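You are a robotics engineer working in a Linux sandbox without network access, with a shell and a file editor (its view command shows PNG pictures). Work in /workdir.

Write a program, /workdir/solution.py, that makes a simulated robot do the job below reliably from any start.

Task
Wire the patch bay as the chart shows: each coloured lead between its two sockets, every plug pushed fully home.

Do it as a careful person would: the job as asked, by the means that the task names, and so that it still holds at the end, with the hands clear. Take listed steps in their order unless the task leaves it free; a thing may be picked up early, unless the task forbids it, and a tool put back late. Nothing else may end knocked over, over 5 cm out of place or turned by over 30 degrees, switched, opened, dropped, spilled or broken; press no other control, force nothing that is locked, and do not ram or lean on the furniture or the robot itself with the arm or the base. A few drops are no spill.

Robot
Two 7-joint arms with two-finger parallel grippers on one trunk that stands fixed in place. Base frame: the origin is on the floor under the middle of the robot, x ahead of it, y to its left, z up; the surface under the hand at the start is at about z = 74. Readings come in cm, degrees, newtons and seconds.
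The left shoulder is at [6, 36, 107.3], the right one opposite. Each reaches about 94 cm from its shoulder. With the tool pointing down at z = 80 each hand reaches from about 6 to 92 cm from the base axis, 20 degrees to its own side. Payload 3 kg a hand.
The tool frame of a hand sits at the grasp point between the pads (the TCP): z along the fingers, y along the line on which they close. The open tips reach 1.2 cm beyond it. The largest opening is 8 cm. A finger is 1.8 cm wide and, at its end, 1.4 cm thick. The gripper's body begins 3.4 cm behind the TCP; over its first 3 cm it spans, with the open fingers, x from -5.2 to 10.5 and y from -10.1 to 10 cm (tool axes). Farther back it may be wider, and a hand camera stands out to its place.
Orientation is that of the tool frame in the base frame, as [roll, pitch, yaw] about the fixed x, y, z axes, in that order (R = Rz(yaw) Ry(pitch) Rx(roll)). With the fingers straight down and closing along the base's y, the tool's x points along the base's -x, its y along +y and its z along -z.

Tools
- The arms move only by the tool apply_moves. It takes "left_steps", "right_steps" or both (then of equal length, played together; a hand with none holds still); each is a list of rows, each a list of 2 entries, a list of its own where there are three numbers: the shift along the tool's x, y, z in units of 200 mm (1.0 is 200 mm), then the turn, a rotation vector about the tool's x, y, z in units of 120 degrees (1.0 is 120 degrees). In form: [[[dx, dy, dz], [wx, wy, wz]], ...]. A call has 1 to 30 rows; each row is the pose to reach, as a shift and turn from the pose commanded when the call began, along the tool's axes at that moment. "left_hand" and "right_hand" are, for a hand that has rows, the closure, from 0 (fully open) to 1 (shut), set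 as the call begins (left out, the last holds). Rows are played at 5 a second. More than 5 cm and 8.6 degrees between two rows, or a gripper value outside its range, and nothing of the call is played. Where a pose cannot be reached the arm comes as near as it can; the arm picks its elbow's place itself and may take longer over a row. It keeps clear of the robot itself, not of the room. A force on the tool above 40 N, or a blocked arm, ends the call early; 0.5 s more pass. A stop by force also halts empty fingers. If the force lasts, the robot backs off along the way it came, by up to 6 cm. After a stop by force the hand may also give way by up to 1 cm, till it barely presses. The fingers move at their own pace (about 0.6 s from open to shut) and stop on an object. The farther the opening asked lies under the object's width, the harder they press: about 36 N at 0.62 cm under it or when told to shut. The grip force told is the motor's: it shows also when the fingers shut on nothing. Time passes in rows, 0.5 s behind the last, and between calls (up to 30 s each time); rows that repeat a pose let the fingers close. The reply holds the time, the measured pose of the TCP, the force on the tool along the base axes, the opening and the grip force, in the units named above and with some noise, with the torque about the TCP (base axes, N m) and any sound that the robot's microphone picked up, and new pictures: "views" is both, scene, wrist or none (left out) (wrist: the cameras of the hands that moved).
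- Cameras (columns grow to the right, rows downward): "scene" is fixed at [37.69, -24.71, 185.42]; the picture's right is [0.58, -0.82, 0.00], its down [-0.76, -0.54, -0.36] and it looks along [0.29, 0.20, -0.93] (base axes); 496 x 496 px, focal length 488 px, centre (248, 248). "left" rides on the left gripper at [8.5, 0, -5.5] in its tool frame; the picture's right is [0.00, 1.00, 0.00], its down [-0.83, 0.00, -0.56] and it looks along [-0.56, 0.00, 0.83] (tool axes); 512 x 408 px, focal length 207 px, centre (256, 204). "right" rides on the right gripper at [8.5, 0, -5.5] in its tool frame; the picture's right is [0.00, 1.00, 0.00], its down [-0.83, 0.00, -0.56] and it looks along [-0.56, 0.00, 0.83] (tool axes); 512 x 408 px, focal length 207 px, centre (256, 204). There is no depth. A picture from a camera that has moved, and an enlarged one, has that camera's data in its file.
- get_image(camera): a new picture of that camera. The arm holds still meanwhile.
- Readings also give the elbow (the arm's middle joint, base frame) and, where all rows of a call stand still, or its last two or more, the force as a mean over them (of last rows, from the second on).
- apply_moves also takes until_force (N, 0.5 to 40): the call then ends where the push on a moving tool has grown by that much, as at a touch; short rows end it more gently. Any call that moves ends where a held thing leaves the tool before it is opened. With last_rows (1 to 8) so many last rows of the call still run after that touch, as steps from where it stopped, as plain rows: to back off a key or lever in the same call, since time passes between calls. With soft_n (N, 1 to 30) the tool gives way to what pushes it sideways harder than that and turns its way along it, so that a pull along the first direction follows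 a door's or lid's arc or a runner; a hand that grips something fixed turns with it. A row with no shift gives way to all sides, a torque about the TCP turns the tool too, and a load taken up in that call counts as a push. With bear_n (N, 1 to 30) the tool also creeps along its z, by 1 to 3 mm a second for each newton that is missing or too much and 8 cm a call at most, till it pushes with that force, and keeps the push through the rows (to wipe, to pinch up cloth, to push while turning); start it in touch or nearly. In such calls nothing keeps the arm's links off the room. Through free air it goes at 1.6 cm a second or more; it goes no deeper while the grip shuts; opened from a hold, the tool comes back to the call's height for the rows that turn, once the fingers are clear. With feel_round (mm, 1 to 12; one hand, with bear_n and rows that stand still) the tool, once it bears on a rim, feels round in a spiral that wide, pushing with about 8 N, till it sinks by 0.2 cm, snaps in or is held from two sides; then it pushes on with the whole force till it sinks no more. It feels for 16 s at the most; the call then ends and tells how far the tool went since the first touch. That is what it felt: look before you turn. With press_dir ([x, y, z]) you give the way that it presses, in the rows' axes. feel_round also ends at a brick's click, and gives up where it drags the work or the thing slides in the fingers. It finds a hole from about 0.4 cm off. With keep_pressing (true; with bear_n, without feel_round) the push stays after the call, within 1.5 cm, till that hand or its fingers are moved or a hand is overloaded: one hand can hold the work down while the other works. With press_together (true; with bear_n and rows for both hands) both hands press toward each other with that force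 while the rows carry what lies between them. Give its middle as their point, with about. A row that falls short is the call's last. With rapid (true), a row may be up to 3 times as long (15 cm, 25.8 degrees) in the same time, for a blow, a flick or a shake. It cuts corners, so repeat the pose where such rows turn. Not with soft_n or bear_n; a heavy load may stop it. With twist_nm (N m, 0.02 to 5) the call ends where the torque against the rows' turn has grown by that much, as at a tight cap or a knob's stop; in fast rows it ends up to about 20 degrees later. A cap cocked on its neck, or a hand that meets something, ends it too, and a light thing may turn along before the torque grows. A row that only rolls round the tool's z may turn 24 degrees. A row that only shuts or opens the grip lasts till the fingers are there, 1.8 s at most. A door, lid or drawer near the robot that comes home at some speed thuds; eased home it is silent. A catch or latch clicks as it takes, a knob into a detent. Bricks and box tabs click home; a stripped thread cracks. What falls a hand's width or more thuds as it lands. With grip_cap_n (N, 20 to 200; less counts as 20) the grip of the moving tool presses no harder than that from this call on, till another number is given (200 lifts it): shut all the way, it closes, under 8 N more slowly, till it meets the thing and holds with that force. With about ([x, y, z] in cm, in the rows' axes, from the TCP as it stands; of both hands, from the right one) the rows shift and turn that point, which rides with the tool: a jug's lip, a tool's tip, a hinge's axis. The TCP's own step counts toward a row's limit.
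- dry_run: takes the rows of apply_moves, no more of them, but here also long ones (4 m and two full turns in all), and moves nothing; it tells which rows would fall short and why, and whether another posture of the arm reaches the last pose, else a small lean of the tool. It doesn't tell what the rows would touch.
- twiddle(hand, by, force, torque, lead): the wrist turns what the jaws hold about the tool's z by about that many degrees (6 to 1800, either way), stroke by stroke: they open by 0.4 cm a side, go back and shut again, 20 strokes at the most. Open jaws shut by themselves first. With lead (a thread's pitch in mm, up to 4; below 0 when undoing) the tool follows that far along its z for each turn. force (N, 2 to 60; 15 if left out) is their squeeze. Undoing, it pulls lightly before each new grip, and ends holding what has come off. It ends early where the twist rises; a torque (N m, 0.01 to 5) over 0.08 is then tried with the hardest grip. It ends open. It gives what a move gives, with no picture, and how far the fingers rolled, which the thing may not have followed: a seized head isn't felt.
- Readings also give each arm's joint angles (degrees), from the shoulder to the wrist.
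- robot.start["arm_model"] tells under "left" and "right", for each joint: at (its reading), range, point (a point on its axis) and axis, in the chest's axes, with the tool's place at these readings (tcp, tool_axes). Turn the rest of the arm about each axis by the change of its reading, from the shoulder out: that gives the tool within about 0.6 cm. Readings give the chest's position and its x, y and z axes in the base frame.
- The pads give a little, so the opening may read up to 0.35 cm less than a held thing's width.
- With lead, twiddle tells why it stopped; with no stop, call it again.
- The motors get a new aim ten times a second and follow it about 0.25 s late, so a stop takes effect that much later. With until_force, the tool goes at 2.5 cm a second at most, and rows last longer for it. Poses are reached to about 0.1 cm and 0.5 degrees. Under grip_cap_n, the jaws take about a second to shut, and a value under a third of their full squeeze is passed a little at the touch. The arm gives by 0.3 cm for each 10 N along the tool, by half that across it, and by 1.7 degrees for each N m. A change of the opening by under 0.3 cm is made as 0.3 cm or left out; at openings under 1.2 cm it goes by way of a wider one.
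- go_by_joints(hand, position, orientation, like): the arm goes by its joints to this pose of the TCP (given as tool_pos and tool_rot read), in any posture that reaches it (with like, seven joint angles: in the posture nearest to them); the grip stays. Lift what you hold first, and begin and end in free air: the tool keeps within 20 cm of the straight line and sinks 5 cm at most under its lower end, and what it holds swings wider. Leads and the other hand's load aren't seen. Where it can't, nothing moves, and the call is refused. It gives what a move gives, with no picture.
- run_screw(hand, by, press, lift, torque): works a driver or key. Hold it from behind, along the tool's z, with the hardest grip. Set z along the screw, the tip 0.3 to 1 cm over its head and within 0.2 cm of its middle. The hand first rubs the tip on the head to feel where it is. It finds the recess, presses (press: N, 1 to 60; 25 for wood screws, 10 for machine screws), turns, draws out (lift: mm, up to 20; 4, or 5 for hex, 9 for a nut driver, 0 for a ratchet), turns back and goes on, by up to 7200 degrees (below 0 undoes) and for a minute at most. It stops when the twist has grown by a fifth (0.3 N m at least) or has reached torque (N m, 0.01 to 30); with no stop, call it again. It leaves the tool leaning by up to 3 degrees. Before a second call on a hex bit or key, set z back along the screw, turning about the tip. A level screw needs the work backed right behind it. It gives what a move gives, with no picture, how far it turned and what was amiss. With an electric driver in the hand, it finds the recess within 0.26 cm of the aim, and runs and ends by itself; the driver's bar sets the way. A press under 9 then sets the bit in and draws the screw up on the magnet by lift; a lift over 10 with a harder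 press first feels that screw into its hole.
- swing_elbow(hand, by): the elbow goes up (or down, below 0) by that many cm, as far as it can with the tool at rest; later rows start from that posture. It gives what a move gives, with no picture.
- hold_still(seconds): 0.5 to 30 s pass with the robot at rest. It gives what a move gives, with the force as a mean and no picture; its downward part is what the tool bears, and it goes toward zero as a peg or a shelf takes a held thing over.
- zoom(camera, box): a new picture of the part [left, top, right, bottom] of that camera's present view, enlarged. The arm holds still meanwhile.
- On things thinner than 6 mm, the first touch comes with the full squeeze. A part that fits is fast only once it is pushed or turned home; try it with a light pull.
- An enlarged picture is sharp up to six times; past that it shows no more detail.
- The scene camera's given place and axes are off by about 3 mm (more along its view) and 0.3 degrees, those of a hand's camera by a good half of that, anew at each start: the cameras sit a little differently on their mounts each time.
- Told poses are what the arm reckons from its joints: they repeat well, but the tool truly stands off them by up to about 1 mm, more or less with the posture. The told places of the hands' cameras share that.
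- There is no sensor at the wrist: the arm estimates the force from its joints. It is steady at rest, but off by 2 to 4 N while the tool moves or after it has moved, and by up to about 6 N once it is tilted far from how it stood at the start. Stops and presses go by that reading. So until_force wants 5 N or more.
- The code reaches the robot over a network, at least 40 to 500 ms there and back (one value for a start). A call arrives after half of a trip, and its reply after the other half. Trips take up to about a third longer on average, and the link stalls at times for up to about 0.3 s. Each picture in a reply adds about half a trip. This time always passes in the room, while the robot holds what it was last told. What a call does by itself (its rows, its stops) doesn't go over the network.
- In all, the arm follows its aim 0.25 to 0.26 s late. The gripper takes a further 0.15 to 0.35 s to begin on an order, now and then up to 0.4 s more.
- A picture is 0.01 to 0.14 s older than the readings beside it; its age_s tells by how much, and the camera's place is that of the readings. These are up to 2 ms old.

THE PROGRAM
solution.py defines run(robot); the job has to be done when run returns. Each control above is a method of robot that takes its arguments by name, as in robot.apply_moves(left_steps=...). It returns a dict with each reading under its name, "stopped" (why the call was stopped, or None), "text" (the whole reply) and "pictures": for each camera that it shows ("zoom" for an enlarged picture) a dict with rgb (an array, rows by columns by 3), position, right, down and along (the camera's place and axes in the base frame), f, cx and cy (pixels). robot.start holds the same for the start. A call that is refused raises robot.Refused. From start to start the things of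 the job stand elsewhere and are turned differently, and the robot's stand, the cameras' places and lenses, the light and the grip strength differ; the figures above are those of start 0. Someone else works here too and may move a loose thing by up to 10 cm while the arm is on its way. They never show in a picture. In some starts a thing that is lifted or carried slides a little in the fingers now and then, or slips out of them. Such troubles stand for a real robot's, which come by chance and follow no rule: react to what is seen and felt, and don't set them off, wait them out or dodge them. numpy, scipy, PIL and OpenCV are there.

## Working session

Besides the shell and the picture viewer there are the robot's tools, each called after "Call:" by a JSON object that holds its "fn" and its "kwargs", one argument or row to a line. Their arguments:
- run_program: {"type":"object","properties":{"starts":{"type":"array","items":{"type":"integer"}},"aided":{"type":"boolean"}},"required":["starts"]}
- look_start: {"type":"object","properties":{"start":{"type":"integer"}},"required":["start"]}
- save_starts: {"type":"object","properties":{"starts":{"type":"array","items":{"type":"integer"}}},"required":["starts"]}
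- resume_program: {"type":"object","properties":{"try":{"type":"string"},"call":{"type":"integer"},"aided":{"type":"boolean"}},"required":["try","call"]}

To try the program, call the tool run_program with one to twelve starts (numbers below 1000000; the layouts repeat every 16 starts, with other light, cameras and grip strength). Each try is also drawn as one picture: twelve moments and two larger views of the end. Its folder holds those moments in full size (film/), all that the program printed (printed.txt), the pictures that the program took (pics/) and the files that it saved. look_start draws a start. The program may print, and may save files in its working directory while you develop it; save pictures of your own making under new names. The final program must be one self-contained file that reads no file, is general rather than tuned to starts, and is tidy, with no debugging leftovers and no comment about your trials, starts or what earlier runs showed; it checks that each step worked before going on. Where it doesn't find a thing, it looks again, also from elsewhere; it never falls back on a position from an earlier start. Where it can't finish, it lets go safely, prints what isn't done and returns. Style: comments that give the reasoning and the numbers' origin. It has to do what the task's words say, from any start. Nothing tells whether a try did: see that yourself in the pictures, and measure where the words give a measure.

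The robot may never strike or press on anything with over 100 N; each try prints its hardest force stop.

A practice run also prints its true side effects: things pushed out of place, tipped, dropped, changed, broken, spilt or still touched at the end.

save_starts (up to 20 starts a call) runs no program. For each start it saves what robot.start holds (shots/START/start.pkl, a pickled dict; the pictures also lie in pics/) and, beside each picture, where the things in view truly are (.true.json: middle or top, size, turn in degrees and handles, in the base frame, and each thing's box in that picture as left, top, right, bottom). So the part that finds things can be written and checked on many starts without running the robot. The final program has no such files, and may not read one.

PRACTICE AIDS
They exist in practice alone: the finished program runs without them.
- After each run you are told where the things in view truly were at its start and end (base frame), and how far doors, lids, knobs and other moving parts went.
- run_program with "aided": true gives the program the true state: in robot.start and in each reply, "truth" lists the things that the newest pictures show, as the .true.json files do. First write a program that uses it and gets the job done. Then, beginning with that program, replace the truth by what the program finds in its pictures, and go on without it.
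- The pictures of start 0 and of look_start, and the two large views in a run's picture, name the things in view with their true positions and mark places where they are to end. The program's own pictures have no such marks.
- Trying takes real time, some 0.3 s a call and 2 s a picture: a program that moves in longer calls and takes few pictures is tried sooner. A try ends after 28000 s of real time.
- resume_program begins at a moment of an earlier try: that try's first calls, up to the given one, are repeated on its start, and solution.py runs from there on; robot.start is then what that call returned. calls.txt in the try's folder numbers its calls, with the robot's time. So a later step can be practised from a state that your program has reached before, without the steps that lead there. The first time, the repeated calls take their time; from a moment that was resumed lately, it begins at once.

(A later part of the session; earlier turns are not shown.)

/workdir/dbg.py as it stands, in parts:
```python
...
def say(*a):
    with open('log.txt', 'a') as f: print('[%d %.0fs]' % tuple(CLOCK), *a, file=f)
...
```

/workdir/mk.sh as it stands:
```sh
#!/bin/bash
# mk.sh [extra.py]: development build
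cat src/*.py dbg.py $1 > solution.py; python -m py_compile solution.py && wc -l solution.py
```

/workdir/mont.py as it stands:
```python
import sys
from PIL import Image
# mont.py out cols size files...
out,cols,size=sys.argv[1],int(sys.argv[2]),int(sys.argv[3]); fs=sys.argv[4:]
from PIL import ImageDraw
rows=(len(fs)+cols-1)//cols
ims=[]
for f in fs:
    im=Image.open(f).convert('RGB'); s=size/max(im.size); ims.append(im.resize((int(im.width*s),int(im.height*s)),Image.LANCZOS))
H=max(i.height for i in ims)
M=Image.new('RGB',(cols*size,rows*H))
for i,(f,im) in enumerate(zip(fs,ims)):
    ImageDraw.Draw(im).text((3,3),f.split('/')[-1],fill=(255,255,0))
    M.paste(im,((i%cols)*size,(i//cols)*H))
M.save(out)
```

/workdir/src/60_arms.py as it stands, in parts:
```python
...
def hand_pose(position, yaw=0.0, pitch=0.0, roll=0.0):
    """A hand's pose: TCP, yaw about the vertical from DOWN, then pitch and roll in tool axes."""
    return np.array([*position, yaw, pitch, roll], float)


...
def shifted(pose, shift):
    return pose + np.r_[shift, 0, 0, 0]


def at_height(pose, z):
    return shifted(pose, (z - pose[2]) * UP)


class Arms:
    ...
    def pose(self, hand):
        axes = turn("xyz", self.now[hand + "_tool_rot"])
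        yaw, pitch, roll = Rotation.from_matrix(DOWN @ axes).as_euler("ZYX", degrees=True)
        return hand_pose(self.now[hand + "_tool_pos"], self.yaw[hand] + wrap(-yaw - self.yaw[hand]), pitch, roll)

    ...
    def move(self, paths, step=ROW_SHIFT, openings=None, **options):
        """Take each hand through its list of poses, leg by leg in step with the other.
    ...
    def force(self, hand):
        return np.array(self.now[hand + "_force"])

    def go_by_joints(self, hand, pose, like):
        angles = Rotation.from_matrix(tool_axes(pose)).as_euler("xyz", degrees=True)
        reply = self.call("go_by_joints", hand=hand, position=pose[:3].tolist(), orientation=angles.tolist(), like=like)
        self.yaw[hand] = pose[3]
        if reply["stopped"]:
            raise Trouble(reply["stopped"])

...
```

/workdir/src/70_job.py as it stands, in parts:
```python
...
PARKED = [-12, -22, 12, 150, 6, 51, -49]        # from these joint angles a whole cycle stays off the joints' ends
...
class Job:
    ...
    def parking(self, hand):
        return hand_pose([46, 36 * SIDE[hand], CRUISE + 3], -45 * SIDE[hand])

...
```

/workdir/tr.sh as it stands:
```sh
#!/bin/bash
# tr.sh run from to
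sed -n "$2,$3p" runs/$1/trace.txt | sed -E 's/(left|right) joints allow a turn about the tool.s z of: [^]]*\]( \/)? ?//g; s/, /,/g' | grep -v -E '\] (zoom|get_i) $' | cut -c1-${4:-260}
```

Call:
{"fn": "run_program", "kwargs": {
  "starts": [33,34,35,38]
}}

```text
start 33: the program ran to its end; ended at 726 s after 360 calls; force stops 0; side effects: none; picture: runs/019_start33/film.png
truly, at the start (base frame, cm): red patch lead middle [81.1, 26.4, 74.3]; red plug middle [70.5, 27.5, 74.7], turned -82.0 degrees; red plug middle [70.6, 23.3, 74.7], turned -76.0 degrees; blue patch lead middle [57.9, -35.1, 74.3]; blue plug middle [46.7, -31.4, 74.7], turned -76.0 degrees; blue plug middle [47.5, -35.5, 74.7], turned 95.0 degrees; yellow patch lead middle [56.2, -24.1, 74.3]; yellow plug middle [46.3, -17.9, 74.7], turned 45.0 degrees; yellow plug middle [44.7, -21.8, 74.7], turned 48.0 degrees; green patch lead middle [79.0, 40.9, 74.3]; green plug middle [67.9, 37.0, 74.7], turned 98.0 degrees; green plug middle [70.1, 33.4, 74.7], turned -48.0 degrees; orange patch lead middle [75.1, -28.1, 74.3]; orange plug middle [63.7, -30.9, 74.7], turned 89.0 degrees; orange plug middle [65.5, -34.7, 74.7], turned 63.0 degrees; purple patch lead middle [65.3, 13.2, 74.3]
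truly, at the end (base frame, cm): red patch lead middle [54.3, 3.4, 85.7]; red plug middle [54.1, 3.3, 79.5], turned 16.0 degrees; red plug middle [60.1, 10.0, 79.5], turned 64.0 degrees; blue patch lead middle [56.4, 10.4, 86.1]; blue plug middle [52.6, 7.1, 79.5], turned 26.0 degrees; blue plug middle [61.6, 6.2, 79.5], turned 148.0 degrees; yellow patch lead middle [55.7, -2.5, 83.6]; yellow plug middle [58.6, -8.2, 79.5], turned 19.0 degrees; yellow plug middle [63.1, 2.3, 79.5], turned 75.0 degrees; green patch lead middle [58.3, -6.5, 84.4]; green plug middle [55.6, -0.6, 79.5], turned 24.0 degrees; green plug middle [64.5, -1.5, 79.5], turned 153.0 degrees; orange patch lead middle [58.1, -9.7, 84.2]; orange plug middle [61.5, -15.8, 79.5], turned 19.0 degrees; orange plug middle [66.1, -5.3, 79.5], turned 80.0 degrees; purple patch lead middle [58.5, -9.9, 82.4]

start 34: the program ran to its end; ended at 733 s after 365 calls; force stops 0; side effects: none; picture: runs/019_start34/film.png
truly, at the start (base frame, cm): red patch lead middle [62.2, 31.6, 74.9]; red plug middle [50.8, 29.1, 74.7], turned 114.0 degrees; red plug middle [52.6, 25.4, 74.7], turned 113.0 degrees; blue patch lead middle [78.0, -39.8, 74.3]; blue plug middle [67.3, -35.2, 74.7], turned -20.0 degrees; blue plug middle [66.4, -39.3, 74.7], turned 67.0 degrees; yellow patch lead middle [80.6, -20.2, 74.3]; yellow plug middle [72.8, -17.6, 74.7], turned -54.0 degrees; yellow plug middle [71.7, -21.6, 74.7], turned 65.0 degrees; green patch lead middle [71.2, 31.6, 74.3]; green plug middle [60.8, 37.2, 74.7], turned 12.0 degrees; green plug middle [59.8, 33.1, 74.7], turned -105.0 degrees; orange patch lead middle [69.8, -29.6, 74.3]; orange plug middle [60.7, -22.2, 74.7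], turned 38.0 degrees; orange plug middle [58.7, -25.9, 74.7], turned 50.0 degrees; purple patch lead middle [74.3, 20.7, 74.6]
truly, at the end (base frame, cm): red patch lead middle [65.6, 16.4, 82.1]; red plug middle [72.6, 14.8, 79.5], turned -64.0 degrees; red plug middle [64.5, 11.0, 79.5], turned -9.0 degrees; blue patch lead middle [69.6, 11.8, 83.1]; blue plug middle [64.7, 15.1, 79.5], turned 2.0 degrees; blue plug middle [72.5, 10.7, 79.5], turned -11.0 degrees; yellow patch lead middle [66.2, 6.2, 83.0]; yellow plug middle [72.4, 6.6, 79.5], turned 167.0 degrees; yellow plug middle [64.1, -1.3, 79.5], turned -9.0 degrees; green patch lead middle [63.8, 1.2, 83.6]; green plug middle [72.3, 2.5, 79.5], turned -64.0 degrees; green plug middle [64.4, 6.9, 79.5], turned 2.0 degrees; orange patch lead middle [64.4, -2.0, 84.6]; orange plug middle [72.1, -1.6, 79.5], turned -49.0 degrees; orange plug middle [63.9, -9.5, 79.5], turned -6.0 degrees; purple patch lead middle [63.8, -3.9, 83.6]

start 35: the program ran to its end; ended at 713 s after 347 calls; force stops 2, the hardest at 40 N; side effects: none; picture: runs/019_start35/film.png
truly, at the start (base frame, cm): red patch lead middle [57.1, 24.5, 74.7]; red plug middle [46.3, 20.2, 74.7], turned 120.0 degrees; red plug middle [48.6, 16.7, 74.7], turned 121.0 degrees; blue patch lead middle [57.5, -29.2, 74.3]; blue plug middle [46.8, -30.9, 74.7], turned 24.0 degrees; blue plug middle [48.2, -34.8, 74.7], turned 103.0 degrees; yellow patch lead middle [73.6, -24.6, 74.3]; yellow plug middle [64.0, -22.5, 74.7], turned -18.0 degrees; yellow plug middle [63.9, -26.7, 74.7], turned 62.0 degrees; green patch lead middle [78.9, 36.0, 74.3]; green plug middle [68.8, 42.0, 74.7], turned 48.0 degrees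; green plug middle [67.4, 38.1, 74.7], turned -99.0 degrees; orange patch lead middle [75.1, -37.3, 74.3]; orange plug middle [64.8, -31.9, 74.7], turned 32.0 degrees; orange plug middle [63.6, -35.9, 74.7], turned 59.0 degrees; purple patch lead middle [68.8, 21.6, 74.3]
truly, at the end (base frame, cm): red patch lead middle [62.4, 10.8, 82.1]; red plug middle [59.4, 4.9, 79.5], turned -3.0 degrees; red plug middle [67.4, 8.9, 79.5], turned 125.0 degrees; blue patch lead middle [58.9, 7.8, 82.9]; blue plug middle [59.4, 9.0, 79.5], turned -5.0 degrees; blue plug middle [67.4, 4.8, 79.5], turned 47.0 degrees; yellow patch lead middle [73.5, -24.9, 74.3]; yellow plug middle [64.0, -22.5, 74.7], turned 52.0 degrees; yellow plug middle [63.4, -29.5, 74.7], turned 98.0 degrees; green patch lead middle [61.5, -5.7, 83.7]; green plug middle [67.3, -3.4, 79.5], turned -122.0 degrees; green plug middle [59.3, 0.8, 79.5], turned 1.0 degrees; orange patch lead middle [59.9, -7.5, 82.8]; orange plug middle [67.2, -7.5, 79.5], turned -124.0 degrees; orange plug middle [59.1, -15.6, 79.5], turned -6.0 degrees; purple patch lead middle [60.4, -11.7, 83.2]

start 38: the program ran to its end; ended at 1073 s after 452 calls; force stops 0; side effects: none; picture: runs/019_start38/film.png
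truly, at the start (base frame, cm): red patch lead middle [63.8, 20.3, 74.4]; red plug middle [53.5, 25.8, 74.7], turned 58.0 degrees; red plug middle [52.3, 21.9, 74.7], turned -105.0 degrees; blue patch lead middle [71.4, -37.9, 74.3]; blue plug middle [60.0, -35.6, 74.7], turned 9.0 degrees; blue plug middle [60.0, -39.8, 74.7], turned 80.0 degrees; yellow patch lead middle [66.9, -10.0, 74.3]; yellow plug middle [55.4, -8.3, 74.7], turned -70.0 degrees; yellow plug middle [55.5, -12.5, 74.7], turned 63.0 degrees; green patch lead middle [73.4, 36.7, 74.3]; green plug middle [63.8, 43.4, 74.7], turned 43.0 degrees; green plug middle [62.1, 39.6, 74.7], turned -103.0 degrees; orange patch lead middle [74.5, -23.5, 74.3]; orange plug middle [62.9, -24.6, 74.7], turned 73.0 degrees; orange plug middle [64.1, -28.7, 74.7], turned 95.0 degrees; purple patch lead middle [64.8, 15.6, 74.4]
truly, at the end (base frame, cm): red patch lead middle [65.6, 11.8, 82.2]; red plug middle [64.7, 9.5, 79.6], turned 75.0 degrees; red plug middle [72.1, 14.6, 79.5], turned -40.0 degrees; blue patch lead middle [69.9, 11.2, 83.6]; blue plug middle [64.2, 13.6, 79.5], turned 3.0 degrees; blue plug middle [72.6, 10.6, 79.5], turned -4.0 degrees; yellow patch lead middle [66.0, 4.1, 81.3]; yellow plug middle [66.3, -2.7, 79.5], turned 35.0 degrees; yellow plug middle [73.2, 6.5, 79.5], turned -1.0 degrees; green patch lead middle [67.9, 7.6, 82.9]; green plug middle [73.7, 2.4, 79.5], turned -115.0 degrees; green plug middle [65.2, 5.4, 79.5], turned 13.0 degrees; orange patch lead middle [65.3, -5.3, 84.4]; orange plug middle [67.4, -10.8, 79.5], turned 13.0 degrees; orange plug middle [74.2, -1.6, 79.5], turned 76.0 degrees; purple patch lead middle [67.6, -3.4, 83.2]
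```

```bash
cd /workdir; cat > lg.sh <<'EOF'
#!/bin/bash
# lg.sh run : the unusual lines of a log
python - "$@" <<'PY'
import re, sys
for run in sys.argv[1:]:
    print('#####', run); last = None; shown = None; n = 0
    for l in open('runs/%s/log.txt' % run):
        l = l.rstrip(); odd = False
        if '=====' in l:
            odd = last is not None and l.split('=====')[1] == last.split('=====')[1]; last = l; n += 1
        elif re.search('TROUBLE|HOOKED|UNSAFE|GAVE|soft|False (stop|None)|touched True|RECOVER|CHECK', l): odd = True
        elif ' took ' in l: odd = not 1.2 < float(l.split('took')[1].split()[0]) < 1.37
        elif ' feel ' in l: odd = not 2.9 < float(l.split('depth')[1].split()[0]) < 3.35
        elif ' held ' in l:
            v = [float(x) for x in re.findall(r'-?[\d.]+(?:e-?\d+)?', l.split('held')[1])]
            odd = v[3] < 0.35 or (abs(v[2] - 90) > 6 or abs(v[0]) > 0.5 or abs(v[1] - 1.2) > 0.4 if v[2] > 44 and v[1] > 0 else abs(v[2]) > 15 or abs(v[1] + 3) > 0.45)
        if odd:
            if shown != last and l != last: print(last)
            shown = last; print(l[:190])
    print('cycles', n)
PY
EOF
chmod +x lg.sh; ./lg.sh 019_start33 019_start34 019_start35 019_start38
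```

```text
##### 019_start33
[14 17s] ===== purple (-1, 4)
[27 45s] held [  0.72  -4.5  -86.65] [0.36]
[27 45s] TROUBLE the purple plug has shifted in the fingers
[32 57s] ===== purple (-1, 4)
[164 334s] ===== yellow (1, 3)
[185 378s] feel [-0.01  0.04 -4.13  0.6   0.5  -1.1 ] depth 3.39 True stopped in row 3 (left hand): it sank and bears again, or is 1.28
cycles 13
##### 019_start34
[16 20s] ===== purple (-1, 4)
[36 61s] held [-0.56  1.11 95.69] [0.57]
[272 550s] ===== blue (1, 2)
cycles 13
##### 019_start35
[68 136s] ===== yellow (-1, 5)
[75 149s] grip [ 61.36 -30.13  75.35  14.68  -5.82   0.  ] 1.7 touched True 75.9
[75 149s] TROUBLE something is in the way of the yellow plug
[76 152s] ===== yellow (-1, 5)
[83 163s] grip [ 61.97 -22.48  75.64  -2.67   0.    -8.  ] 2.22 touched True 77.09
[83 163s] TROUBLE something is in the way of the yellow plug
[84 165s] ===== yellow (-1, 5)
[91 177s] grip [ 61.3  -30.12  75.34  14.61  -5.7    0.  ] 1.5 touched True 75.89
[91 177s] TROUBLE something is in the way of the yellow plug
[92 180s] GAVE UP yellow (-1, 5)
[207 412s] ===== orange (-1, 7)
[230 468s] feel [ 0.03 -0.1  -3.6   0.    0.    0.  ] depth 2.88 False stopped in row 3 (left hand): it sank and bears again, or is 1.29
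[231 470s] soft [ 0.07 -0.09 -3.95  0.5  -0.7   0.4 ] depth 3.22 True 1.29
[235 479s] HOOKED 5 0 [ 63.76 -15.3   89.74  -0.1    0.1   -0.1 ] [-1.4  0.2 -2.3]
[238 487s] HOOKED 5 35 [ 63.79 -15.3   89.75  35.     0.2    0.4 ] [ 1.3  0.8 -5.7]
[241 495s] HOOKED 5 -35 [ 63.73 -15.32  89.24 -35.2    0.4   -0.1 ] [ 0.1  0.7 -3. ]
[244 501s] HOOKED 8 0 [ 66.69 -15.28  87.32  -0.1    0.     0.1 ] [-1.   0.2 -2.7]
[248 511s] ===== orange (1, 5)
[256 527s] TROUBLE something is in the way of the orange plug
[257 530s] ===== orange (1, 5)
cycles 14
##### 019_start38
[16 24s] ===== yellow (-1, 5)
[29 57s] held [  0.72  -3.85 -72.23] [0.47]
[29 57s] TROUBLE the yellow plug has shifted in the fingers
[34 71s] ===== yellow (-1, 5)
[60 133s] ===== yellow (1, 3)
[70 154s] TROUBLE the fingers missed the yellow plug's pin
[71 157s] ===== yellow (1, 3)
[78 171s] grip [ 56.11  -1.79  74.78  67.72 -12.48   4.  ] 8.49 touched True 75.54
[78 171s] TROUBLE something is in the way of the yellow plug
[79 174s] ===== yellow (1, 3)
[104 234s] ===== purple (-1, 4)
[117 268s] held [  0.95  -4.2  -75.99] [0.34]
[117 268s] TROUBLE the purple plug has shifted in the fingers
[122 282s] ===== purple (-1, 4)
[143 336s] held [-0.48  1.14 98.56] [0.62]
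[152 358s] ===== purple (1, 6)
[169 396s] held [-0.51  1.17 96.32] [0.37]
[178 422s] ===== red (-1, 2)
[192 457s] held [  0.75  -3.71 -77.61] [0.45]
[192 457s] TROUBLE the red plug has shifted in the fingers
[197 472s] ===== red (-1, 2)
[266 639s] ===== orange (-1, 7)
[416 1001s] ===== blue (1, 2)
cycles 19
```

```bash
cd /workdir && sed -n '/===== yellow (-1, 5)/,/GAVE/p' runs/019_start35/log.txt | cut -c1-220; ./tr.sh 019_start35 68 92 300; ls runs/019_start35/c0[6-9]*.jpg; grep -n -i "force" runs/019_start35/trace.txt | grep -v "has grown" | cut -c1-400 | head
```

```text
[68 136s] ===== yellow (-1, 5)
[71 142s] found right [([65.0, -22.4, 74.7, 177.7, 0.0], 0.69), ([64.4, -29.3, 74.7, 194.4, 0.0], 0.68)]
[71 142s] costs [(61.3, 'left'), (60.9, 'left'), (9.1, 'right'), (8.1, 'right')]
[73 145s] fixed [ 64.33 -29.35  74.81 194.68  -5.82] 0.7
[75 149s] grip [ 61.36 -30.13  75.35  14.68  -5.82   0.  ] 1.7 touched True 75.9
[75 149s] TROUBLE something is in the way of the yellow plug
[76 152s] ===== yellow (-1, 5)
[79 156s] found right [([65.1, -22.4, 74.7, 177.6, 0.0], 0.7), ([64.4, -29.3, 74.7, 193.6, 0.0], 0.69)]
[79 156s] costs [(61.3, 'left'), (60.9, 'left'), (9.1, 'right'), (12.1, 'right')]
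[81 159s] fixed [ 64.97 -22.49  74.81 177.33  -2.77] 0.68434376
[83 163s] grip [ 61.97 -22.48  75.64  -2.67   0.    -8.  ] 2.22 touched True 77.09
[83 163s] TROUBLE something is in the way of the yellow plug
[84 165s] ===== yellow (-1, 5)
[87 170s] found right [([65.0, -22.4, 74.7, 178.2, 0.0], 0.69), ([64.4, -29.3, 74.7, 194.3, 0.0], 0.68)]
[87 170s] costs [(61.3, 'left'), (60.9, 'left'), (13.1, 'right'), (12.1, 'right')]
[89 172s] fixed [ 64.26 -29.35  74.89 194.61  -5.7 ] 0.7
[91 177s] grip [ 61.3  -30.12  75.34  14.61  -5.7    0.  ] 1.5 touched True 75.89
[91 177s] TROUBLE something is in the way of the yellow plug
[92 180s] GAVE UP yellow (-1, 5)
[68 136.2s] apply | r [72.4,4.8,101.1,-0.6,-0.3,0.1] w2.50 F[-1,1,1] J[32,51,-1,50,1,79,32] 
[69 140.0s] go_by | r [46.0,-36.0,101.0,45.1,-0.1,0.1] w2.50 F[1,0,0] J[-11,-22,11,151,5,50,-49] 
[70 142.1s] apply | r [64.2,-32.4,95.9,-0.2,0.2,0.1] w2.11 F[1,-1,0] J[-11,14,15,118,-5,48,7] 
[72 144.8s] apply | r [62.6,-29.8,85.7,14.7,0.1,0.1] w2.11 F[0,0,-1] J[-8,23,14,123,-10,35,-2] 
[74 147.2s] apply | r [61.3,-30.1,78.4,14.7,-5.8,-0.2] w2.11 F[0,0,0] J[-8,31,12,128,-16,17,2] 
[75 149.3s] apply | r [61.4,-30.1,75.9,14.3,-6.2,-0.1] w2.11 F[0,0,0] J[-6,34,10,127,-17,14,4] stops so far: 1,the hardest at 40 N / stopped in row 8 (right hand): the force on the tool passed its limit at 40 N (the readings ar
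[76 151.8s] apply | r [61.4,-30.0,94.0,14.3,-6.2,-0.1] w2.11 F[1,1,-1] J[-14,10,19,130,-4,35,-6] stops so far: 1,the hardest at 40 N
[77 153.7s] go_by | r [46.0,-36.0,101.0,44.9,0.1,0.0] w2.11 F[2,-1,0] J[-13,-22,13,151,6,51,-50] stops so far: 1,the hardest at 40 N
[78 155.8s] apply | r [63.4,-39.3,96.0,0.1,0.2,-0.3] w2.11 F[0,1,-1] J[-17,13,14,120,-4,48,-1] stops so far: 1,the hardest at 40 N
[80 158.8s] apply | r [63.3,-22.4,85.6,-2.5,-0.2,0.2] w2.11 F[-1,0,0] J[-2,26,16,119,-12,37,24] stops so far: 1,the hardest at 40 N
[82 161.2s] apply | r [62.0,-22.5,78.6,-2.4,-0.2,-8.1] w2.11 F[0,1,0] J[-7,34,19,122,-6,24,16] stops so far: 1,the hardest at 40 N
[83 162.8s] apply | r [62.0,-22.5,77.1,-2.4,-0.2,-8.2] w2.09 F[-1,0,0] J[-7,36,18,121,-6,23,16] stops so far: 1,the hardest at 40 N / stopped in row 5 (right hand): the force on the tool changed by as much as was asked; the comm
[84 165.1s] apply | r [62.0,-22.4,94.0,-2.9,0.1,-8.2] w2.11 F[0,1,-1] J[-12,15,24,122,3,42,12] stops so far: 1,the hardest at 40 N
[85 167.5s] go_by | r [46.0,-36.0,101.0,45.0,-0.3,0.1] w2.11 F[0,1,0] J[-10,-22,10,151,5,50,-49] stops so far: 1,the hardest at 40 N
[86 169.5s] apply | r [64.1,-32.4,95.9,-0.1,0.4,0.3] w2.11 F[1,-1,0] J[-10,14,14,118,-5,49,7] stops so far: 1,the hardest at 40 N
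[88 172.2s] apply | r [62.6,-29.7,85.7,14.5,-0.2,0.0] w2.11 F[0,0,1] J[-10,23,16,123,-11,35,-1] stops so far: 1,the hardest at 40 N
[90 174.7s] apply | r [61.3,-30.1,78.4,14.4,-5.6,0.0] w2.11 F[0,1,-1] J[-8,30,12,128,-16,17,3] stops so far: 1,the hardest at 40 N
[91 177.0s] apply | r [61.3,-30.1,75.9,14.3,-5.8,0.1] w2.11 F[0,0,0] J[-6,34,9,127,-17,14,4] stops so far: 1,the hardest at 40 N / stopped in row 8 (right hand): the force on the tool changed by as much as was asked; the comm
[92 179.5s] apply | r [61.3,-30.1,94.0,14.3,-5.8,0.0] w2.11 F[0,1,-1] J[-13,10,19,129,-4,36,-6] stops so far: 1,the hardest at 40 N
runs/019_start35/c061_right.jpg
runs/019_start35/c071_zoom.jpg
runs/019_start35/c073_zoom.jpg
runs/019_start35/c079_zoom.jpg
runs/019_start35/c081_zoom.jpg
runs/019_start35/c087_zoom.jpg
runs/019_start35/c089_zoom.jpg
runs/019_start35/c094_zoom.jpg
runs/019_start35/c096_zoom.jpg
runs/019_start35/c098_zoom.jpg
75:[75 149.3s] apply | r [61.4, -30.1, 75.9, 14.3, -6.2, -0.1] w2.11 F[0, 0, 0] J[-6, 34, 10, 127, -17, 14, 4] right joints allow a turn about the tool's z of: [170.0, -250.0] / stops so far: 1, the hardest at 40 N / stopped in row 8 (right hand): the force on the tool passed its limit at 40 N (the readings ar
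83:[83 162.8s] apply | r [62.0, -22.5, 77.1, -2.4, -0.2, -8.2] w2.09 F[-1, 0, 0] J[-7, 36, 18, 121, -6, 23, 16] right joints allow a turn about the tool's z of: [140.0, -260.0] / stops so far: 1, the hardest at 40 N / stopped in row 5 (right hand): the force on the tool changed by as much as was asked; the comm
91:[91 177.0s] apply | r [61.3, -30.1, 75.9, 14.3, -5.8, 0.1] w2.11 F[0, 0, 0] J[-6, 34, 9, 127, -17, 14, 4] right joints allow a turn about the tool's z of: [170.0, -240.0] / stops so far: 1, the hardest at 40 N / stopped in row 8 (right hand): the force on the tool changed by as much as was asked; the comm
235:[235 479.2s] apply | l [63.8, -15.3, 89.7, -0.1, 0.1, -0.1] w2.50 F[-1, 0, -2] J[51, 55, -16, 62, 14, 66, 36] left joints allow a turn about the tool's z of: [260.0, -90.0] / stops so far: 1, the hardest at 40 N / stopped in row 10 (left hand): the force on the tool changed by as much as was asked; the comman
238:[238 486.6s] apply | l [63.8, -15.3, 89.8, 35.0, 0.2, 0.4] w2.50 F[1, 1, -6] J[54, 55, -20, 62, 18, 65, 69] left joints allow a turn about the tool's z of: [300.0, -50.0] / stops so far: 1, the hardest at 40 N / stopped in row 10 (left hand): the force on the tool changed by as much as was asked; the comman
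241:[241 494.6s] apply | l [63.7, -15.3, 89.2, -35.2, 0.4, -0.1] w2.48 F[0, 1, -3] J[46, 54, -7, 62, 6, 65, 4] left joints allow a turn about the tool's z of: [230.0, -120.0] / stops so far: 1, the hardest at 40 N / stopped in row 10 (left hand): the force on the tool changed by as much as was asked; the comma
244:[244 500.8s] apply | l [66.7, -15.3, 87.3, -0.1, 0.0, 0.1] w2.52 F[-1, 0, -3] J[45, 63, -11, 48, 10, 69, 37] left joints allow a turn about the tool's z of: [260.0, -90.0] / stops so far: 1, the hardest at 40 N / stopped in row 7 (left hand): the force on the tool changed by as much as was asked; the command
319:[319 662.0s] apply | l [45.3, -1.6, 75.4, -32.0, -13.2, 0.0] w0.48 F[0, 0, 0] J[24, 36, 12, 127, -59, 9, 60] left joints allow a turn about the tool's z of: [280.0, -160.0] / stops so far: 2, the hardest at 40 N / stopped in row 1 (left hand): the force on the tool passed its limit at 40 N (the readings are 
```

```bash
cd /workdir && R=runs/019_start35; python mont.py v/a.png 3 500 $R/c071_zoom.jpg $R/c073_zoom.jpg $R/c081_zoom.jpg $R/c094_zoom.jpg $R/c096_zoom.jpg $R/c098_zoom.jpg; grep -E "bay|order" $R/log.txt | head -8; ./tr.sh 019_start35 315 321 400; grep -E "^\[31[0-9]" $R/log.txt
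```

```text
[11 15s] bay [63.18 -3.34 79.02 -0.61  0.17  0.19] 14
[14 18s] order ('blue', 'yellow', 'red', 'purple', 'orange', 'green')
[35 63s] bay [63.22 -3.29 78.96 -0.65  0.11  0.15] 28
[61 119s] bay [63.27 -3.26 78.99 -0.59  0.2  -0.17] 27
[121 230s] bay [63.22 -3.24 78.99 -0.58  0.16 -0.1 ] 25
[146 282s] bay [63.25 -3.3  78.94 -0.61  0.1   0.18] 21
[174 343s] bay [63.2  -3.29 78.99 -0.58  0.27 -0.17] 20
[200 396s] bay [63.23 -3.39 78.93 -0.56  0.36 -0.11] 24
[315 656.2s] apply | l [46.6,-2.4,85.6,-32.7,0.3,-0.2] w2.09 F[-1,0,-1] J[4,27,39,124,-28,38,30] stops so far: 1,the hardest at 40 N
[317 658.6s] apply | l [45.3,-1.7,78.0,-31.5,-13.2,0.2] w2.09 F[0,0,-1] J[20,32,17,130,-55,11,56] stops so far: 1,the hardest at 40 N
[318 660.9s] apply | l [45.3,-1.7,75.4,-32.0,-13.2,0.0] w2.11 F[-1,2,8] J[24,36,12,127,-59,9,60] stops so far: 1,the hardest at 40 N
[319 662.0s] apply | l [45.3,-1.6,75.4,-32.0,-13.2,0.0] w0.48 F[0,0,0] J[24,36,12,127,-59,9,60] stops so far: 2,the hardest at 40 N / stopped in row 1 (left hand): the force on the tool passed its limit at 40 N (the readings are 
[320 664.9s] apply | l [48.2,-1.2,97.0,-0.2,-0.1,0.2] w0.48 F[0,0,-2] J[5,12,37,122,-9,48,48] | r [50.4,-15.2,94.4,90.1,-45.0,-0.0] w4.98 F[1,0,-1] J[17,2,-2,142,68,48,-128] stops so far: 2,the hardest at 40 N
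[310 647s] ===== green (1, 4)
[314 653s] found left [([48.1, -3.4, 74.7, 147.5, 0.0], 0.67)]
[314 653s] costs [(8.2, 'left'), (9.5, 'right')]
[316 656s] fixed [ 47.98  -3.33  74.73 148.29 -13.04] 0.7
[318 661s] grip [ 45.31  -1.68  74.98 -31.71 -13.04   0.  ] 5.42 touched False 75.42
[319 662s] width 0.48
```

View /workdir/v/a.png

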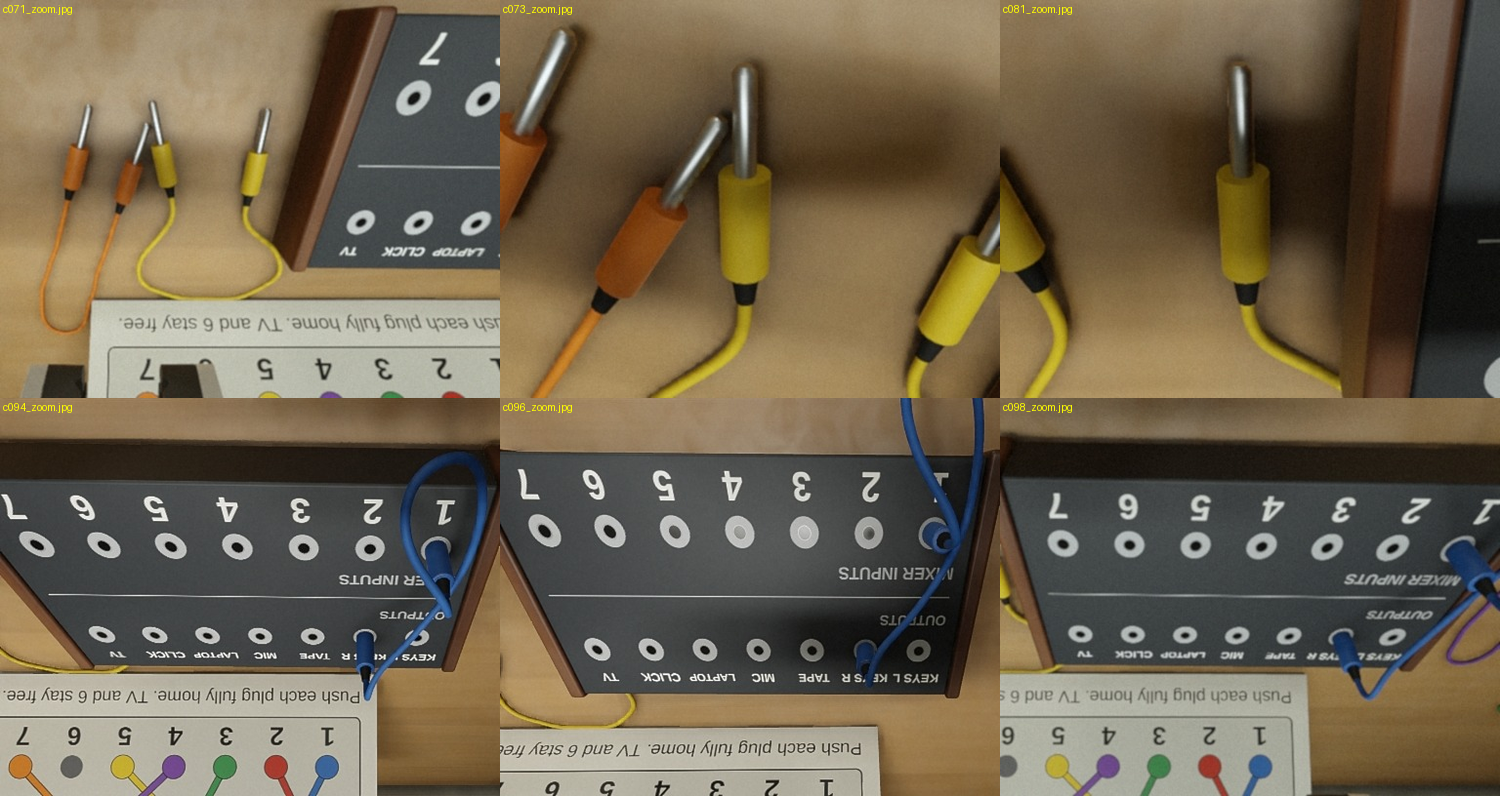

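```bash
cd /workdir && R=runs/019_start35; sed -n '/^\[207 /,/^\[275 /p' $R/log.txt | cut -c1-200; ls $R/c2[2-6]*.jpg; python mont.py v/a.png 3 500 $R/c226_zoom.jpg $R/c228_left.jpg $R/c252_zoom.jpg $R/c254_zoom.jpg $R/c260_zoom.jpg $R/c262_zoom.jpg; ./tr.sh 019_start35 232 262 130
```

```text
[207 412s] ===== orange (-1, 7)
[211 423s] found right [([65.7, -32.1, 74.7, 161.1, 0.0], 0.7), ([64.6, -36.2, 74.7, 161.5, 0.0], 0.7)]
[211 423s] costs [(64.0, 'left'), (61.3, 'left'), (11.6, 'right'), (8.6, 'right')]
[213 426s] fixed [ 64.58 -36.15  74.72 160.66  -3.5 ] 0.6403291
[215 431s] grip [ 61.75 -35.16  75.32 -19.34   0.     0.  ] 1.24 touched False 75.32
[216 432s] width 0.51
[216 432s] spot [ 38.   -15.59  74.  ]
[216 432s] entry None
[220 442s] held [ 0.62 -3.13 -0.13] [0.61]
[223 450s] took 1.29 [-0.3, 1.2, 0.9] [2.1, -0.2, -0.7]
[226 456s] held [ 0.12  1.3  90.68] [0.78]
[228 459s] bay [63.19 -3.4  79.05 -0.52  0.15  0.19] 19
[230 468s] feel [ 0.03 -0.1  -3.6   0.    0.    0.  ] depth 2.88 False stopped in row 3 (left hand): it sank and bears again, or is 1.29
[231 470s] soft [ 0.07 -0.09 -3.95  0.5  -0.7   0.4 ] depth 3.22 True 1.29
[235 479s] HOOKED 5 0 [ 63.76 -15.3   89.74  -0.1    0.1   -0.1 ] [-1.4  0.2 -2.3]
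[238 487s] HOOKED 5 35 [ 63.79 -15.3   89.75  35.     0.2    0.4 ] [ 1.3  0.8 -5.7]
[241 495s] HOOKED 5 -35 [ 63.73 -15.32  89.24 -35.2    0.4   -0.1 ] [ 0.1  0.7 -3. ]
[244 501s] HOOKED 8 0 [ 66.69 -15.28  87.32  -0.1    0.     0.1 ] [-1.   0.2 -2.7]
[248 511s] ===== orange (1, 5)
[252 519s] found left [([46.0, -18.9, 74.7, 152.7, 0.0], 0.65)]
[252 519s] costs [(8.0, 'left'), (9.7, 'right')]
[254 522s] fixed [ 45.91 -18.83  74.86 154.45 -14.99] 0.6460999
[256 527s] grip [ 43.07 -17.47  75.   -25.55 -14.99   0.  ] 5.45 touched False 75.45
[256 527s] TROUBLE something is in the way of the orange plug
[257 530s] ===== orange (1, 5)
[261 538s] found left [([45.9, -18.6, 74.7, 155.4, 0.0], 0.68)]
[261 538s] costs [(12.0, 'left'), (9.7, 'right')]
[263 544s] fixed [ 45.86 -18.72  74.95 153.58  -5.34] 0.6136772
[265 548s] grip [ 43.12 -17.36  75.41 -26.42  -5.34   0.  ] 1.5 touched False 75.42
[266 549s] width 0.48
[268 552s] held [ 0.89 -3.09  1.9 ] [0.64]
[271 560s] took 1.26 [0.5, 0.4, 2.0] [2.2, -0.6, -1.4]
[274 566s] held [ 0.08  1.29 90.3 ] [0.74]
[276 569s] bay [63.23 -3.39 79.02 -0.6   0.26  0.18] 21
[278 576s] feel [ 0.04 -0.03 -3.78 -0.8  -0.1  -0.2 ] depth 3.11 True stopped in row 3 (left hand): it sank and bears again, or is 1.26
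[283 586s] ===== green (-1, 3)
[286 593s] found left [([68.4, 37.8, 74.7, 161.0, 0.0], 0.7), ([69.8, 41.7, 74.7, 160.4, 0.0], 0.7)]
[286 593s] costs [(7.7, 'left'), (7.7, 'left'), (61.8, 'right'), (62.2, 'right')]
[288 596s] fixed [ 68.34  37.77  74.71 161.19  -3.73] 0.7
[290 600s] grip [ 65.5   38.73  75.32 -18.81   0.     0.  ] 1.24 touched False 75.28
[291 602s] width 0.49
[291 602s] spot [38.    0.74 74.  ]
[291 602s] entry None
[295 612s] held [ 0.5  -2.89  0.72] [0.61]
[298 621s] took 1.28 [0.7, 0.2, 1.8] [-0.1, 1.7, -0.8]
[301 626s] held [-0.02  1.23 92.05] [0.61]
[303 629s] bay [63.14 -3.26 79.01 -0.58  0.28 -0.02] 16
[305 637s] feel [ 0.09 -0.1  -4.    0.5   0.3   0.1 ] depth 3.27 True stopped in row 3 (right hand): it sank and bears again, or i 1.28
[310 647s] ===== green (1, 4)
[314 653s] found left [([48.1, -3.4, 74.7, 147.5, 0.0], 0.67)]
[314 653s] costs [(8.2, 'left'), (9.5, 'right')]
[316 656s] fixed [ 47.98  -3.33  74.73 148.29 -13.04] 0.7
[318 661s] grip [ 45.31  -1.68  74.98 -31.71 -13.04   0.  ] 5.42 touched False 75.42
[319 662s] width 0.48
[321 665s] held [ 0.77 -2.94 -5.17] [0.61]
[324 673s] took 1.28 [-0.8, 1.5, 0.9] [0.3, 1.2, -2.0]
[327 678s] held [-0.21  1.29 91.8 ] [0.53]
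[329 682s] bay [63.23 -3.29 79.01 -0.59  0.28 -0.08] 19
[331 689s] feel [-0.02 -0.09 -3.9   0.4  -0.2   0.9 ] depth 3.17 True stopped in row 3 (right hand): it sank and bears again, or i 1.29
runs/019_start35/c220_zoom.jpg
runs/019_start35/c226_zoom.jpg
runs/019_start35/c228_left.jpg
runs/019_start35/c252_zoom.jpg
runs/019_start35/c254_zoom.jpg
runs/019_start35/c261_zoom.jpg
runs/019_start35/c263_zoom.jpg
runs/019_start35/c268_zoom.jpg
[232 472.6s] apply | l [59.0,-15.6,81.7,-0.1,0.0,0.3] w2.50 F[0,-1,0] J[56,54,-16,76,17,52,36] stops so far: 1,the hardest at 40 N
[233 473.9s] apply | l [58.7,-15.4,83.3,-0.1,0.5,0.3] w2.50 F[-1,-1,0] J[56,52,-16,78,17,53,36] stops so far: 1,the hardest at 40 
[234 475.4s] apply | l [63.7,-15.3,83.2,-0.1,0.1,-0.2] w2.50 F[-1,0,-1] J[51,60,-16,62,16,60,35] stops so far: 1,the hardest at 40
[235 479.2s] apply | l [63.8,-15.3,89.7,-0.1,0.1,-0.1] w2.50 F[-1,0,-2] J[51,55,-16,62,14,66,36] stops so far: 1,the hardest at 40
[236 480.9s] apply | l [63.6,-15.4,83.3,-0.1,0.0,-0.2] w2.50 F[0,0,0] J[51,60,-15,62,15,60,36] stops so far: 1,the hardest at 40 N
[237 482.8s] apply | l [63.7,-15.4,83.2,35.1,0.1,0.3] w2.50 F[0,1,-2] J[54,60,-20,62,20,60,68] stops so far: 1,the hardest at 40 N
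[238 486.6s] apply | l [63.8,-15.3,89.8,35.0,0.2,0.4] w2.50 F[1,1,-6] J[54,55,-20,62,18,65,69] stops so far: 1,the hardest at 40 N
[239 488.3s] apply | l [63.6,-15.4,83.4,35.0,-0.2,-0.0] w2.50 F[0,-1,0] J[53,60,-19,62,19,60,69] stops so far: 1,the hardest at 40
[240 490.9s] apply | l [63.8,-15.4,83.3,-35.4,0.3,-0.1] w2.50 F[-1,1,-1] J[46,59,-7,61,7,60,3] stops so far: 1,the hardest at 40 N
[241 494.6s] apply | l [63.7,-15.3,89.2,-35.2,0.4,-0.1] w2.48 F[0,1,-3] J[46,54,-7,62,6,65,4] stops so far: 1,the hardest at 40 N 
[242 496.0s] apply | l [63.6,-15.4,83.4,-35.2,-0.3,0.1] w2.50 F[-3,0,-1] J[46,58,-6,63,6,58,4] stops so far: 1,the hardest at 40 N
[243 497.9s] apply | l [66.7,-15.4,83.3,0.0,-0.1,-0.1] w2.48 F[-2,-1,0] J[45,68,-11,47,11,66,37] stops so far: 1,the hardest at 40
[244 500.8s] apply | l [66.7,-15.3,87.3,-0.1,0.0,0.1] w2.52 F[-1,0,-3] J[45,63,-11,48,10,69,37] stops so far: 1,the hardest at 40 
[245 502.3s] apply | l [66.7,-15.4,83.4,-0.1,-0.1,-0.1] w2.50 F[-1,1,-1] J[45,68,-10,47,10,66,37] stops so far: 1,the hardest at 4
[246 504.4s] apply | l [58.8,-15.4,83.2,45.3,0.4,-0.1] w2.50 F[0,0,-1] J[57,52,-17,77,17,53,81] stops so far: 1,the hardest at 40 
[247 509.6s] apply | l [58.6,-15.4,94.0,44.7,-0.1,-0.1] w2.50 F[0,0,-1] J[58,43,-19,77,14,63,82] stops so far: 1,the hardest at 40
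[248 510.9s] apply | l [58.6,-15.4,101.0,44.8,-0.1,-0.1] w2.50 F[0,-1,0] J[58,39,-19,72,13,71,83] stops so far: 1,the hardest at 4
[249 514.9s] go_by | l [46.0,36.0,101.0,-45.1,0.0,0.3] w2.50 F[-2,0,-1] J[-11,-21,11,150,5,51,-49] stops so far: 1,the hardest at 
[250 516.3s] go_by | r [46.0,-36.0,101.0,45.0,-0.2,0.1] w5.02 F[0,-1,-2] J[-12,-22,12,151,6,50,-49] stops so far: 1,the hardest at
[251 519.1s] apply | l [41.0,-5.7,95.8,-0.1,-0.4,-0.3] w2.11 F[0,1,0] J[3,12,48,126,-13,46,59] stops so far: 1,the hardest at 40 N
[253 522.3s] apply | l [44.4,-18.0,85.7,-27.2,0.1,0.3] w2.11 F[0,1,0] J[20,44,40,99,-34,50,48] | r [46.0,-48.1,101.0,45.1,0.2,-0.1
[255 524.7s] apply | l [43.1,-17.5,78.0,-25.6,-15.0,-0.3] w2.11 F[0,1,-1] J[31,44,24,108,-56,27,71] stops so far: 1,the hardest at
[256 527.0s] apply | l [43.1,-17.5,75.4,-25.5,-15.1,0.1] w2.12 F[-1,5,7] J[33,47,22,106,-58,25,73] stops so far: 1,the hardest at 
[257 529.5s] apply | l [43.1,-17.4,93.6,-25.4,-15.1,0.2] w2.11 F[0,-1,-2] J[21,27,38,112,-39,38,57] stops so far: 1,the hardest at
[258 532.9s] go_by | l [46.0,36.0,101.0,-45.1,0.0,-0.1] w2.11 F[0,0,-2] J[-11,-22,11,151,5,50,-49] stops so far: 1,the hardest at 
[259 534.2s] go_by | r [46.0,-36.0,101.0,45.1,0.3,-0.1] w5.02 F[0,0,-1] J[-10,-21,10,150,5,51,-49] stops so far: 1,the hardest at 
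[260 538.3s] apply | l [45.1,-29.0,96.1,0.0,0.1,-0.1] w2.11 F[1,0,-2] J[40,50,31,66,-25,71,70] | r [46.0,-59.0,101.0,45.1,-0.2,0.2
[262 543.6s] apply | l [45.9,36.0,100.8,-45.0,-0.3,0.2] w2.11 F[0,0,-1] J[-13,-22,13,151,7,50,-50] | r [44.4,-17.8,85.8,-25.0,-0.1Traceback (most recent call last):
  File "/workdir/mont.py", line 9, in <module>
    im=Image.open(f).convert('RGB'); s=size/max(im.size); ims.append(im.resize((int(im.width*s),int(im.height*s)),Image.LANCZOS))
       ~~~~~~~~~~^^^
    fp = builtins.open(filename, "rb")
FileNotFoundError: [Errno 2] No such file or directory: 'runs/019_start35/c260_zoom.jpg'
```

```bash
cd /workdir && for r in 019_start33 019_start34; do grep -A3 -E "sank and bears" runs/$r/trace.txt | cut -c1-100 | head -15; done; cat > e23.py <<'EOF'
def run(robot):
    job = Job(robot); arms = job.arms
    arms.move({'right': [hand_pose([46, -50, 101])]})
    job.arms.go_by_joints('left', job.parking('left'), PARKED)
    for x, y in ((63.7, -15.3), (66.7, -15.3), (76, 5)):
        low = hand_pose([x, y, 83.3])
        arms.move({'left': [at_height(low, 96), low]}, openings={'left': 2.5})
        for f in (5, 7, 9, 12):
            arms.move({'left': [shifted(low, [-3, 0, 0]), low]})
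            t = arms.move({'left': [at_height(low, 94)]}, step=0.8, until_force=f)
            say(x, y, f, t, arms.pose('left')[2], arms.force('left'))
            if not t: break
        arms.move({'left': [at_height(low, 96)]})
EOF
./mk.sh e23.py
```

```text
[54 105.3s] apply | r [57.2, -4.3, 81.4, 21.7, 1.7, 0.3] w1.31 F[0, -1, -1] J[-3, 39, 36, 112, -34, 
[55 106.3s] apply | r [57.2, -4.3, 81.4, 21.7, 1.7, 0.3] w2.50 F[0, 0, -1] J[-3, 39, 36, 112, -34, 4
[56 107.5s] apply | r [57.3, -4.5, 84.4, 21.6, 1.9, 0.5] w2.47 F[2, -2, -11] J[-4, 36, 38, 113, -31,
[57 108.9s] apply | r [61.9, -2.4, 84.9, 21.7, -0.1, -0.2] w2.50 F[0, 1, 0] J[-1, 41, 36, 102, -32, 
--
[80 157.3s] apply | l [67.6, -9.1, 81.5, 21.3, 1.0, 0.0] w1.30 F[-2, 0, 3] J[35, 58, 2, 65, -1, 57, 
[81 158.5s] apply | l [67.6, -9.1, 81.6, 21.4, 1.0, 0.0] w2.48 F[-1, 0, 2] J[35, 58, 2, 65, -1, 57, 
[82 159.8s] apply | l [67.6, -9.1, 85.0, 21.3, 1.0, 0.0] w2.48 F[-1, 0, -1] J[35, 55, 2, 66, -1, 59,
[83 161.2s] apply | l [72.3, -7.3, 84.9, 21.4, 0.1, -0.4] w2.48 F[0, -2, 1] J[33, 64, 1, 50, -1, 67,
--
[107 214.6s] apply | r [54.3, 3.3, 81.5, 21.3, 0.6, -0.0] w1.31 F[-1, -1, 0] J[9, 40, 32, 109, -31, 
[108 215.6s] apply | r [54.3, 3.3, 81.5, 21.3, 0.6, -0.0] w2.50 F[-1, 0, 0] J[9, 40, 32, 109, -31, 4
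[109 216.8s] apply | r [54.3, 3.3, 84.9, 21.3, 0.6, -0.0] w2.50 F[-2, 0, -1] J[7, 36, 34, 109, -28, 
[110 218.2s] apply | r [59.0, 5.1, 85.0, 21.3, 0.3, -0.2] w2.50 F[0, 0, 0] J[10, 42, 32, 98, -28, 48
--
[40 71.5s] apply | r [64.8, 2.8, 81.4, -1.5, 7.0, 0.1] w1.31 F[1, 0, 0] J[21, 50, 15, 82, -9, 55, 39
[41 72.6s] apply | r [64.9, 2.7, 81.4, -1.5, 7.0, 0.1] w2.51 F[1, 0, 0] J[21, 50, 15, 81, -9, 56, 38
[42 73.8s] apply | r [64.8, 2.8, 84.9, -1.5, 7.0, 0.1] w2.51 F[-1, -2, -2] J[21, 47, 15, 82, -9, 58,
[43 75.2s] apply | r [69.8, 2.7, 84.8, -1.5, -0.1, -0.2] w2.51 F[0, -1, -1] J[22, 51, 12, 74, -12, 5
--
[65 119.8s] apply | r [72.3, -5.7, 81.6, -1.7, 3.9, 0.1] w1.31 F[-1, -1, 0] J[23, 52, 2, 76, 0, 55, 
[66 121.0s] apply | r [72.3, -5.7, 81.6, -1.7, 3.9, 0.1] w2.51 F[0, -1, -1] J[22, 52, 2, 76, 0, 55, 
[67 122.2s] apply | r [72.3, -5.6, 85.0, -1.7, 3.9, 0.1] w2.51 F[0, 1, -2] J[22, 49, 2, 76, 0, 58, 2
[68 123.6s] apply | r [77.3, -5.9, 85.0, -1.7, 0.0, 0.2] w2.51 F[0, 0, -1] J[22, 58, 1, 62, -1, 61, 
--
[93 178.6s] apply | l [64.0, -1.4, 81.6, -1.8, -0.8, -0.3] w1.31 F[3, -1, 0] J[19, 45, 16, 93, -17, 
[94 179.6s] apply | l [64.1, -1.4, 81.6, -1.8, -0.8, -0.3] w2.51 F[1, -1, 0] J[20, 45, 16, 93, -17, 
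[95 180.7s] apply | l [64.0, -1.4, 85.1, -1.8, -0.8, -0.3] w2.51 F[1, -2, -2] J[19, 41, 16, 93, -16,
[96 182.1s] apply | l [69.0, -1.5, 85.1, -1.8, -0.1, 0.0] w2.51 F[1, 0, -2] J[19, 49, 16, 79, -15, 5
--
1373 solution.py
```

Call:
{"fn": "run_program", "kwargs": {
  "starts": [35]
}}

```text
start 35: the program ran to its end; ended at 35 s after 14 calls; force stops 0; side effects: none; picture: runs/020_start35/film.png
truly, at the start (base frame, cm): red patch lead middle [57.1, 24.5, 74.7]; red plug middle [46.3, 20.2, 74.7], turned 120.0 degrees; red plug middle [48.6, 16.7, 74.7], turned 121.0 degrees; blue patch lead middle [57.5, -29.2, 74.3]; blue plug middle [46.8, -30.9, 74.7], turned 24.0 degrees; blue plug middle [48.2, -34.8, 74.7], turned 103.0 degrees; yellow patch lead middle [73.6, -24.6, 74.3]; yellow plug middle [64.0, -22.5, 74.7], turned -18.0 degrees; yellow plug middle [63.9, -26.7, 74.7], turned 62.0 degrees; green patch lead middle [78.9, 36.0, 74.3]; green plug middle [68.8, 42.0, 74.7], turned 48.0 degrees; green plug middle [67.4, 38.1, 74.7], turned -99.0 degrees; orange patch lead middle [75.1, -37.3, 74.3]; orange plug middle [64.8, -31.9, 74.7], turned 32.0 degrees; orange plug middle [63.6, -35.9, 74.7], turned 59.0 degrees; purple patch lead middle [68.8, 21.6, 74.3]
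truly, at the end (base frame, cm): red patch lead middle [57.1, 24.5, 74.7]; red plug middle [46.3, 20.2, 74.7], turned 120.0 degrees; red plug middle [48.6, 16.7, 74.7], turned 121.0 degrees; blue patch lead middle [57.5, -29.2, 74.3]; blue plug middle [46.8, -30.9, 74.7], turned 24.0 degrees; blue plug middle [48.2, -34.8, 74.7], turned 103.0 degrees; yellow patch lead middle [73.6, -24.6, 74.3]; yellow plug middle [64.0, -22.5, 74.7], turned -18.0 degrees; yellow plug middle [63.9, -26.7, 74.7], turned 62.0 degrees; green patch lead middle [78.9, 36.0, 74.3]; green plug middle [68.8, 42.0, 74.7], turned 48.0 degrees; green plug middle [67.4, 38.1, 74.7], turned -99.0 degrees; orange patch lead middle [75.1, -37.3, 74.3]; orange plug middle [64.8, -31.9, 74.7], turned 32.0 degrees; orange plug middle [63.6, -35.9, 74.7], turned 59.0 degrees; purple patch lead middle [68.8, 21.6, 74.3]
```

```bash
cd /workdir && cat runs/020_start35/log.txt
```

```text
[5 15s] 63.7 -15.3 5 False 93.99 [ 1.2  1.1 -0.7]
[9 24s] 66.7 -15.3 5 False 93.99 [ 0.2  0.2 -2.9]
[13 34s] 76 5 5 False 93.96 [ 0.   0.  -0.7]
```

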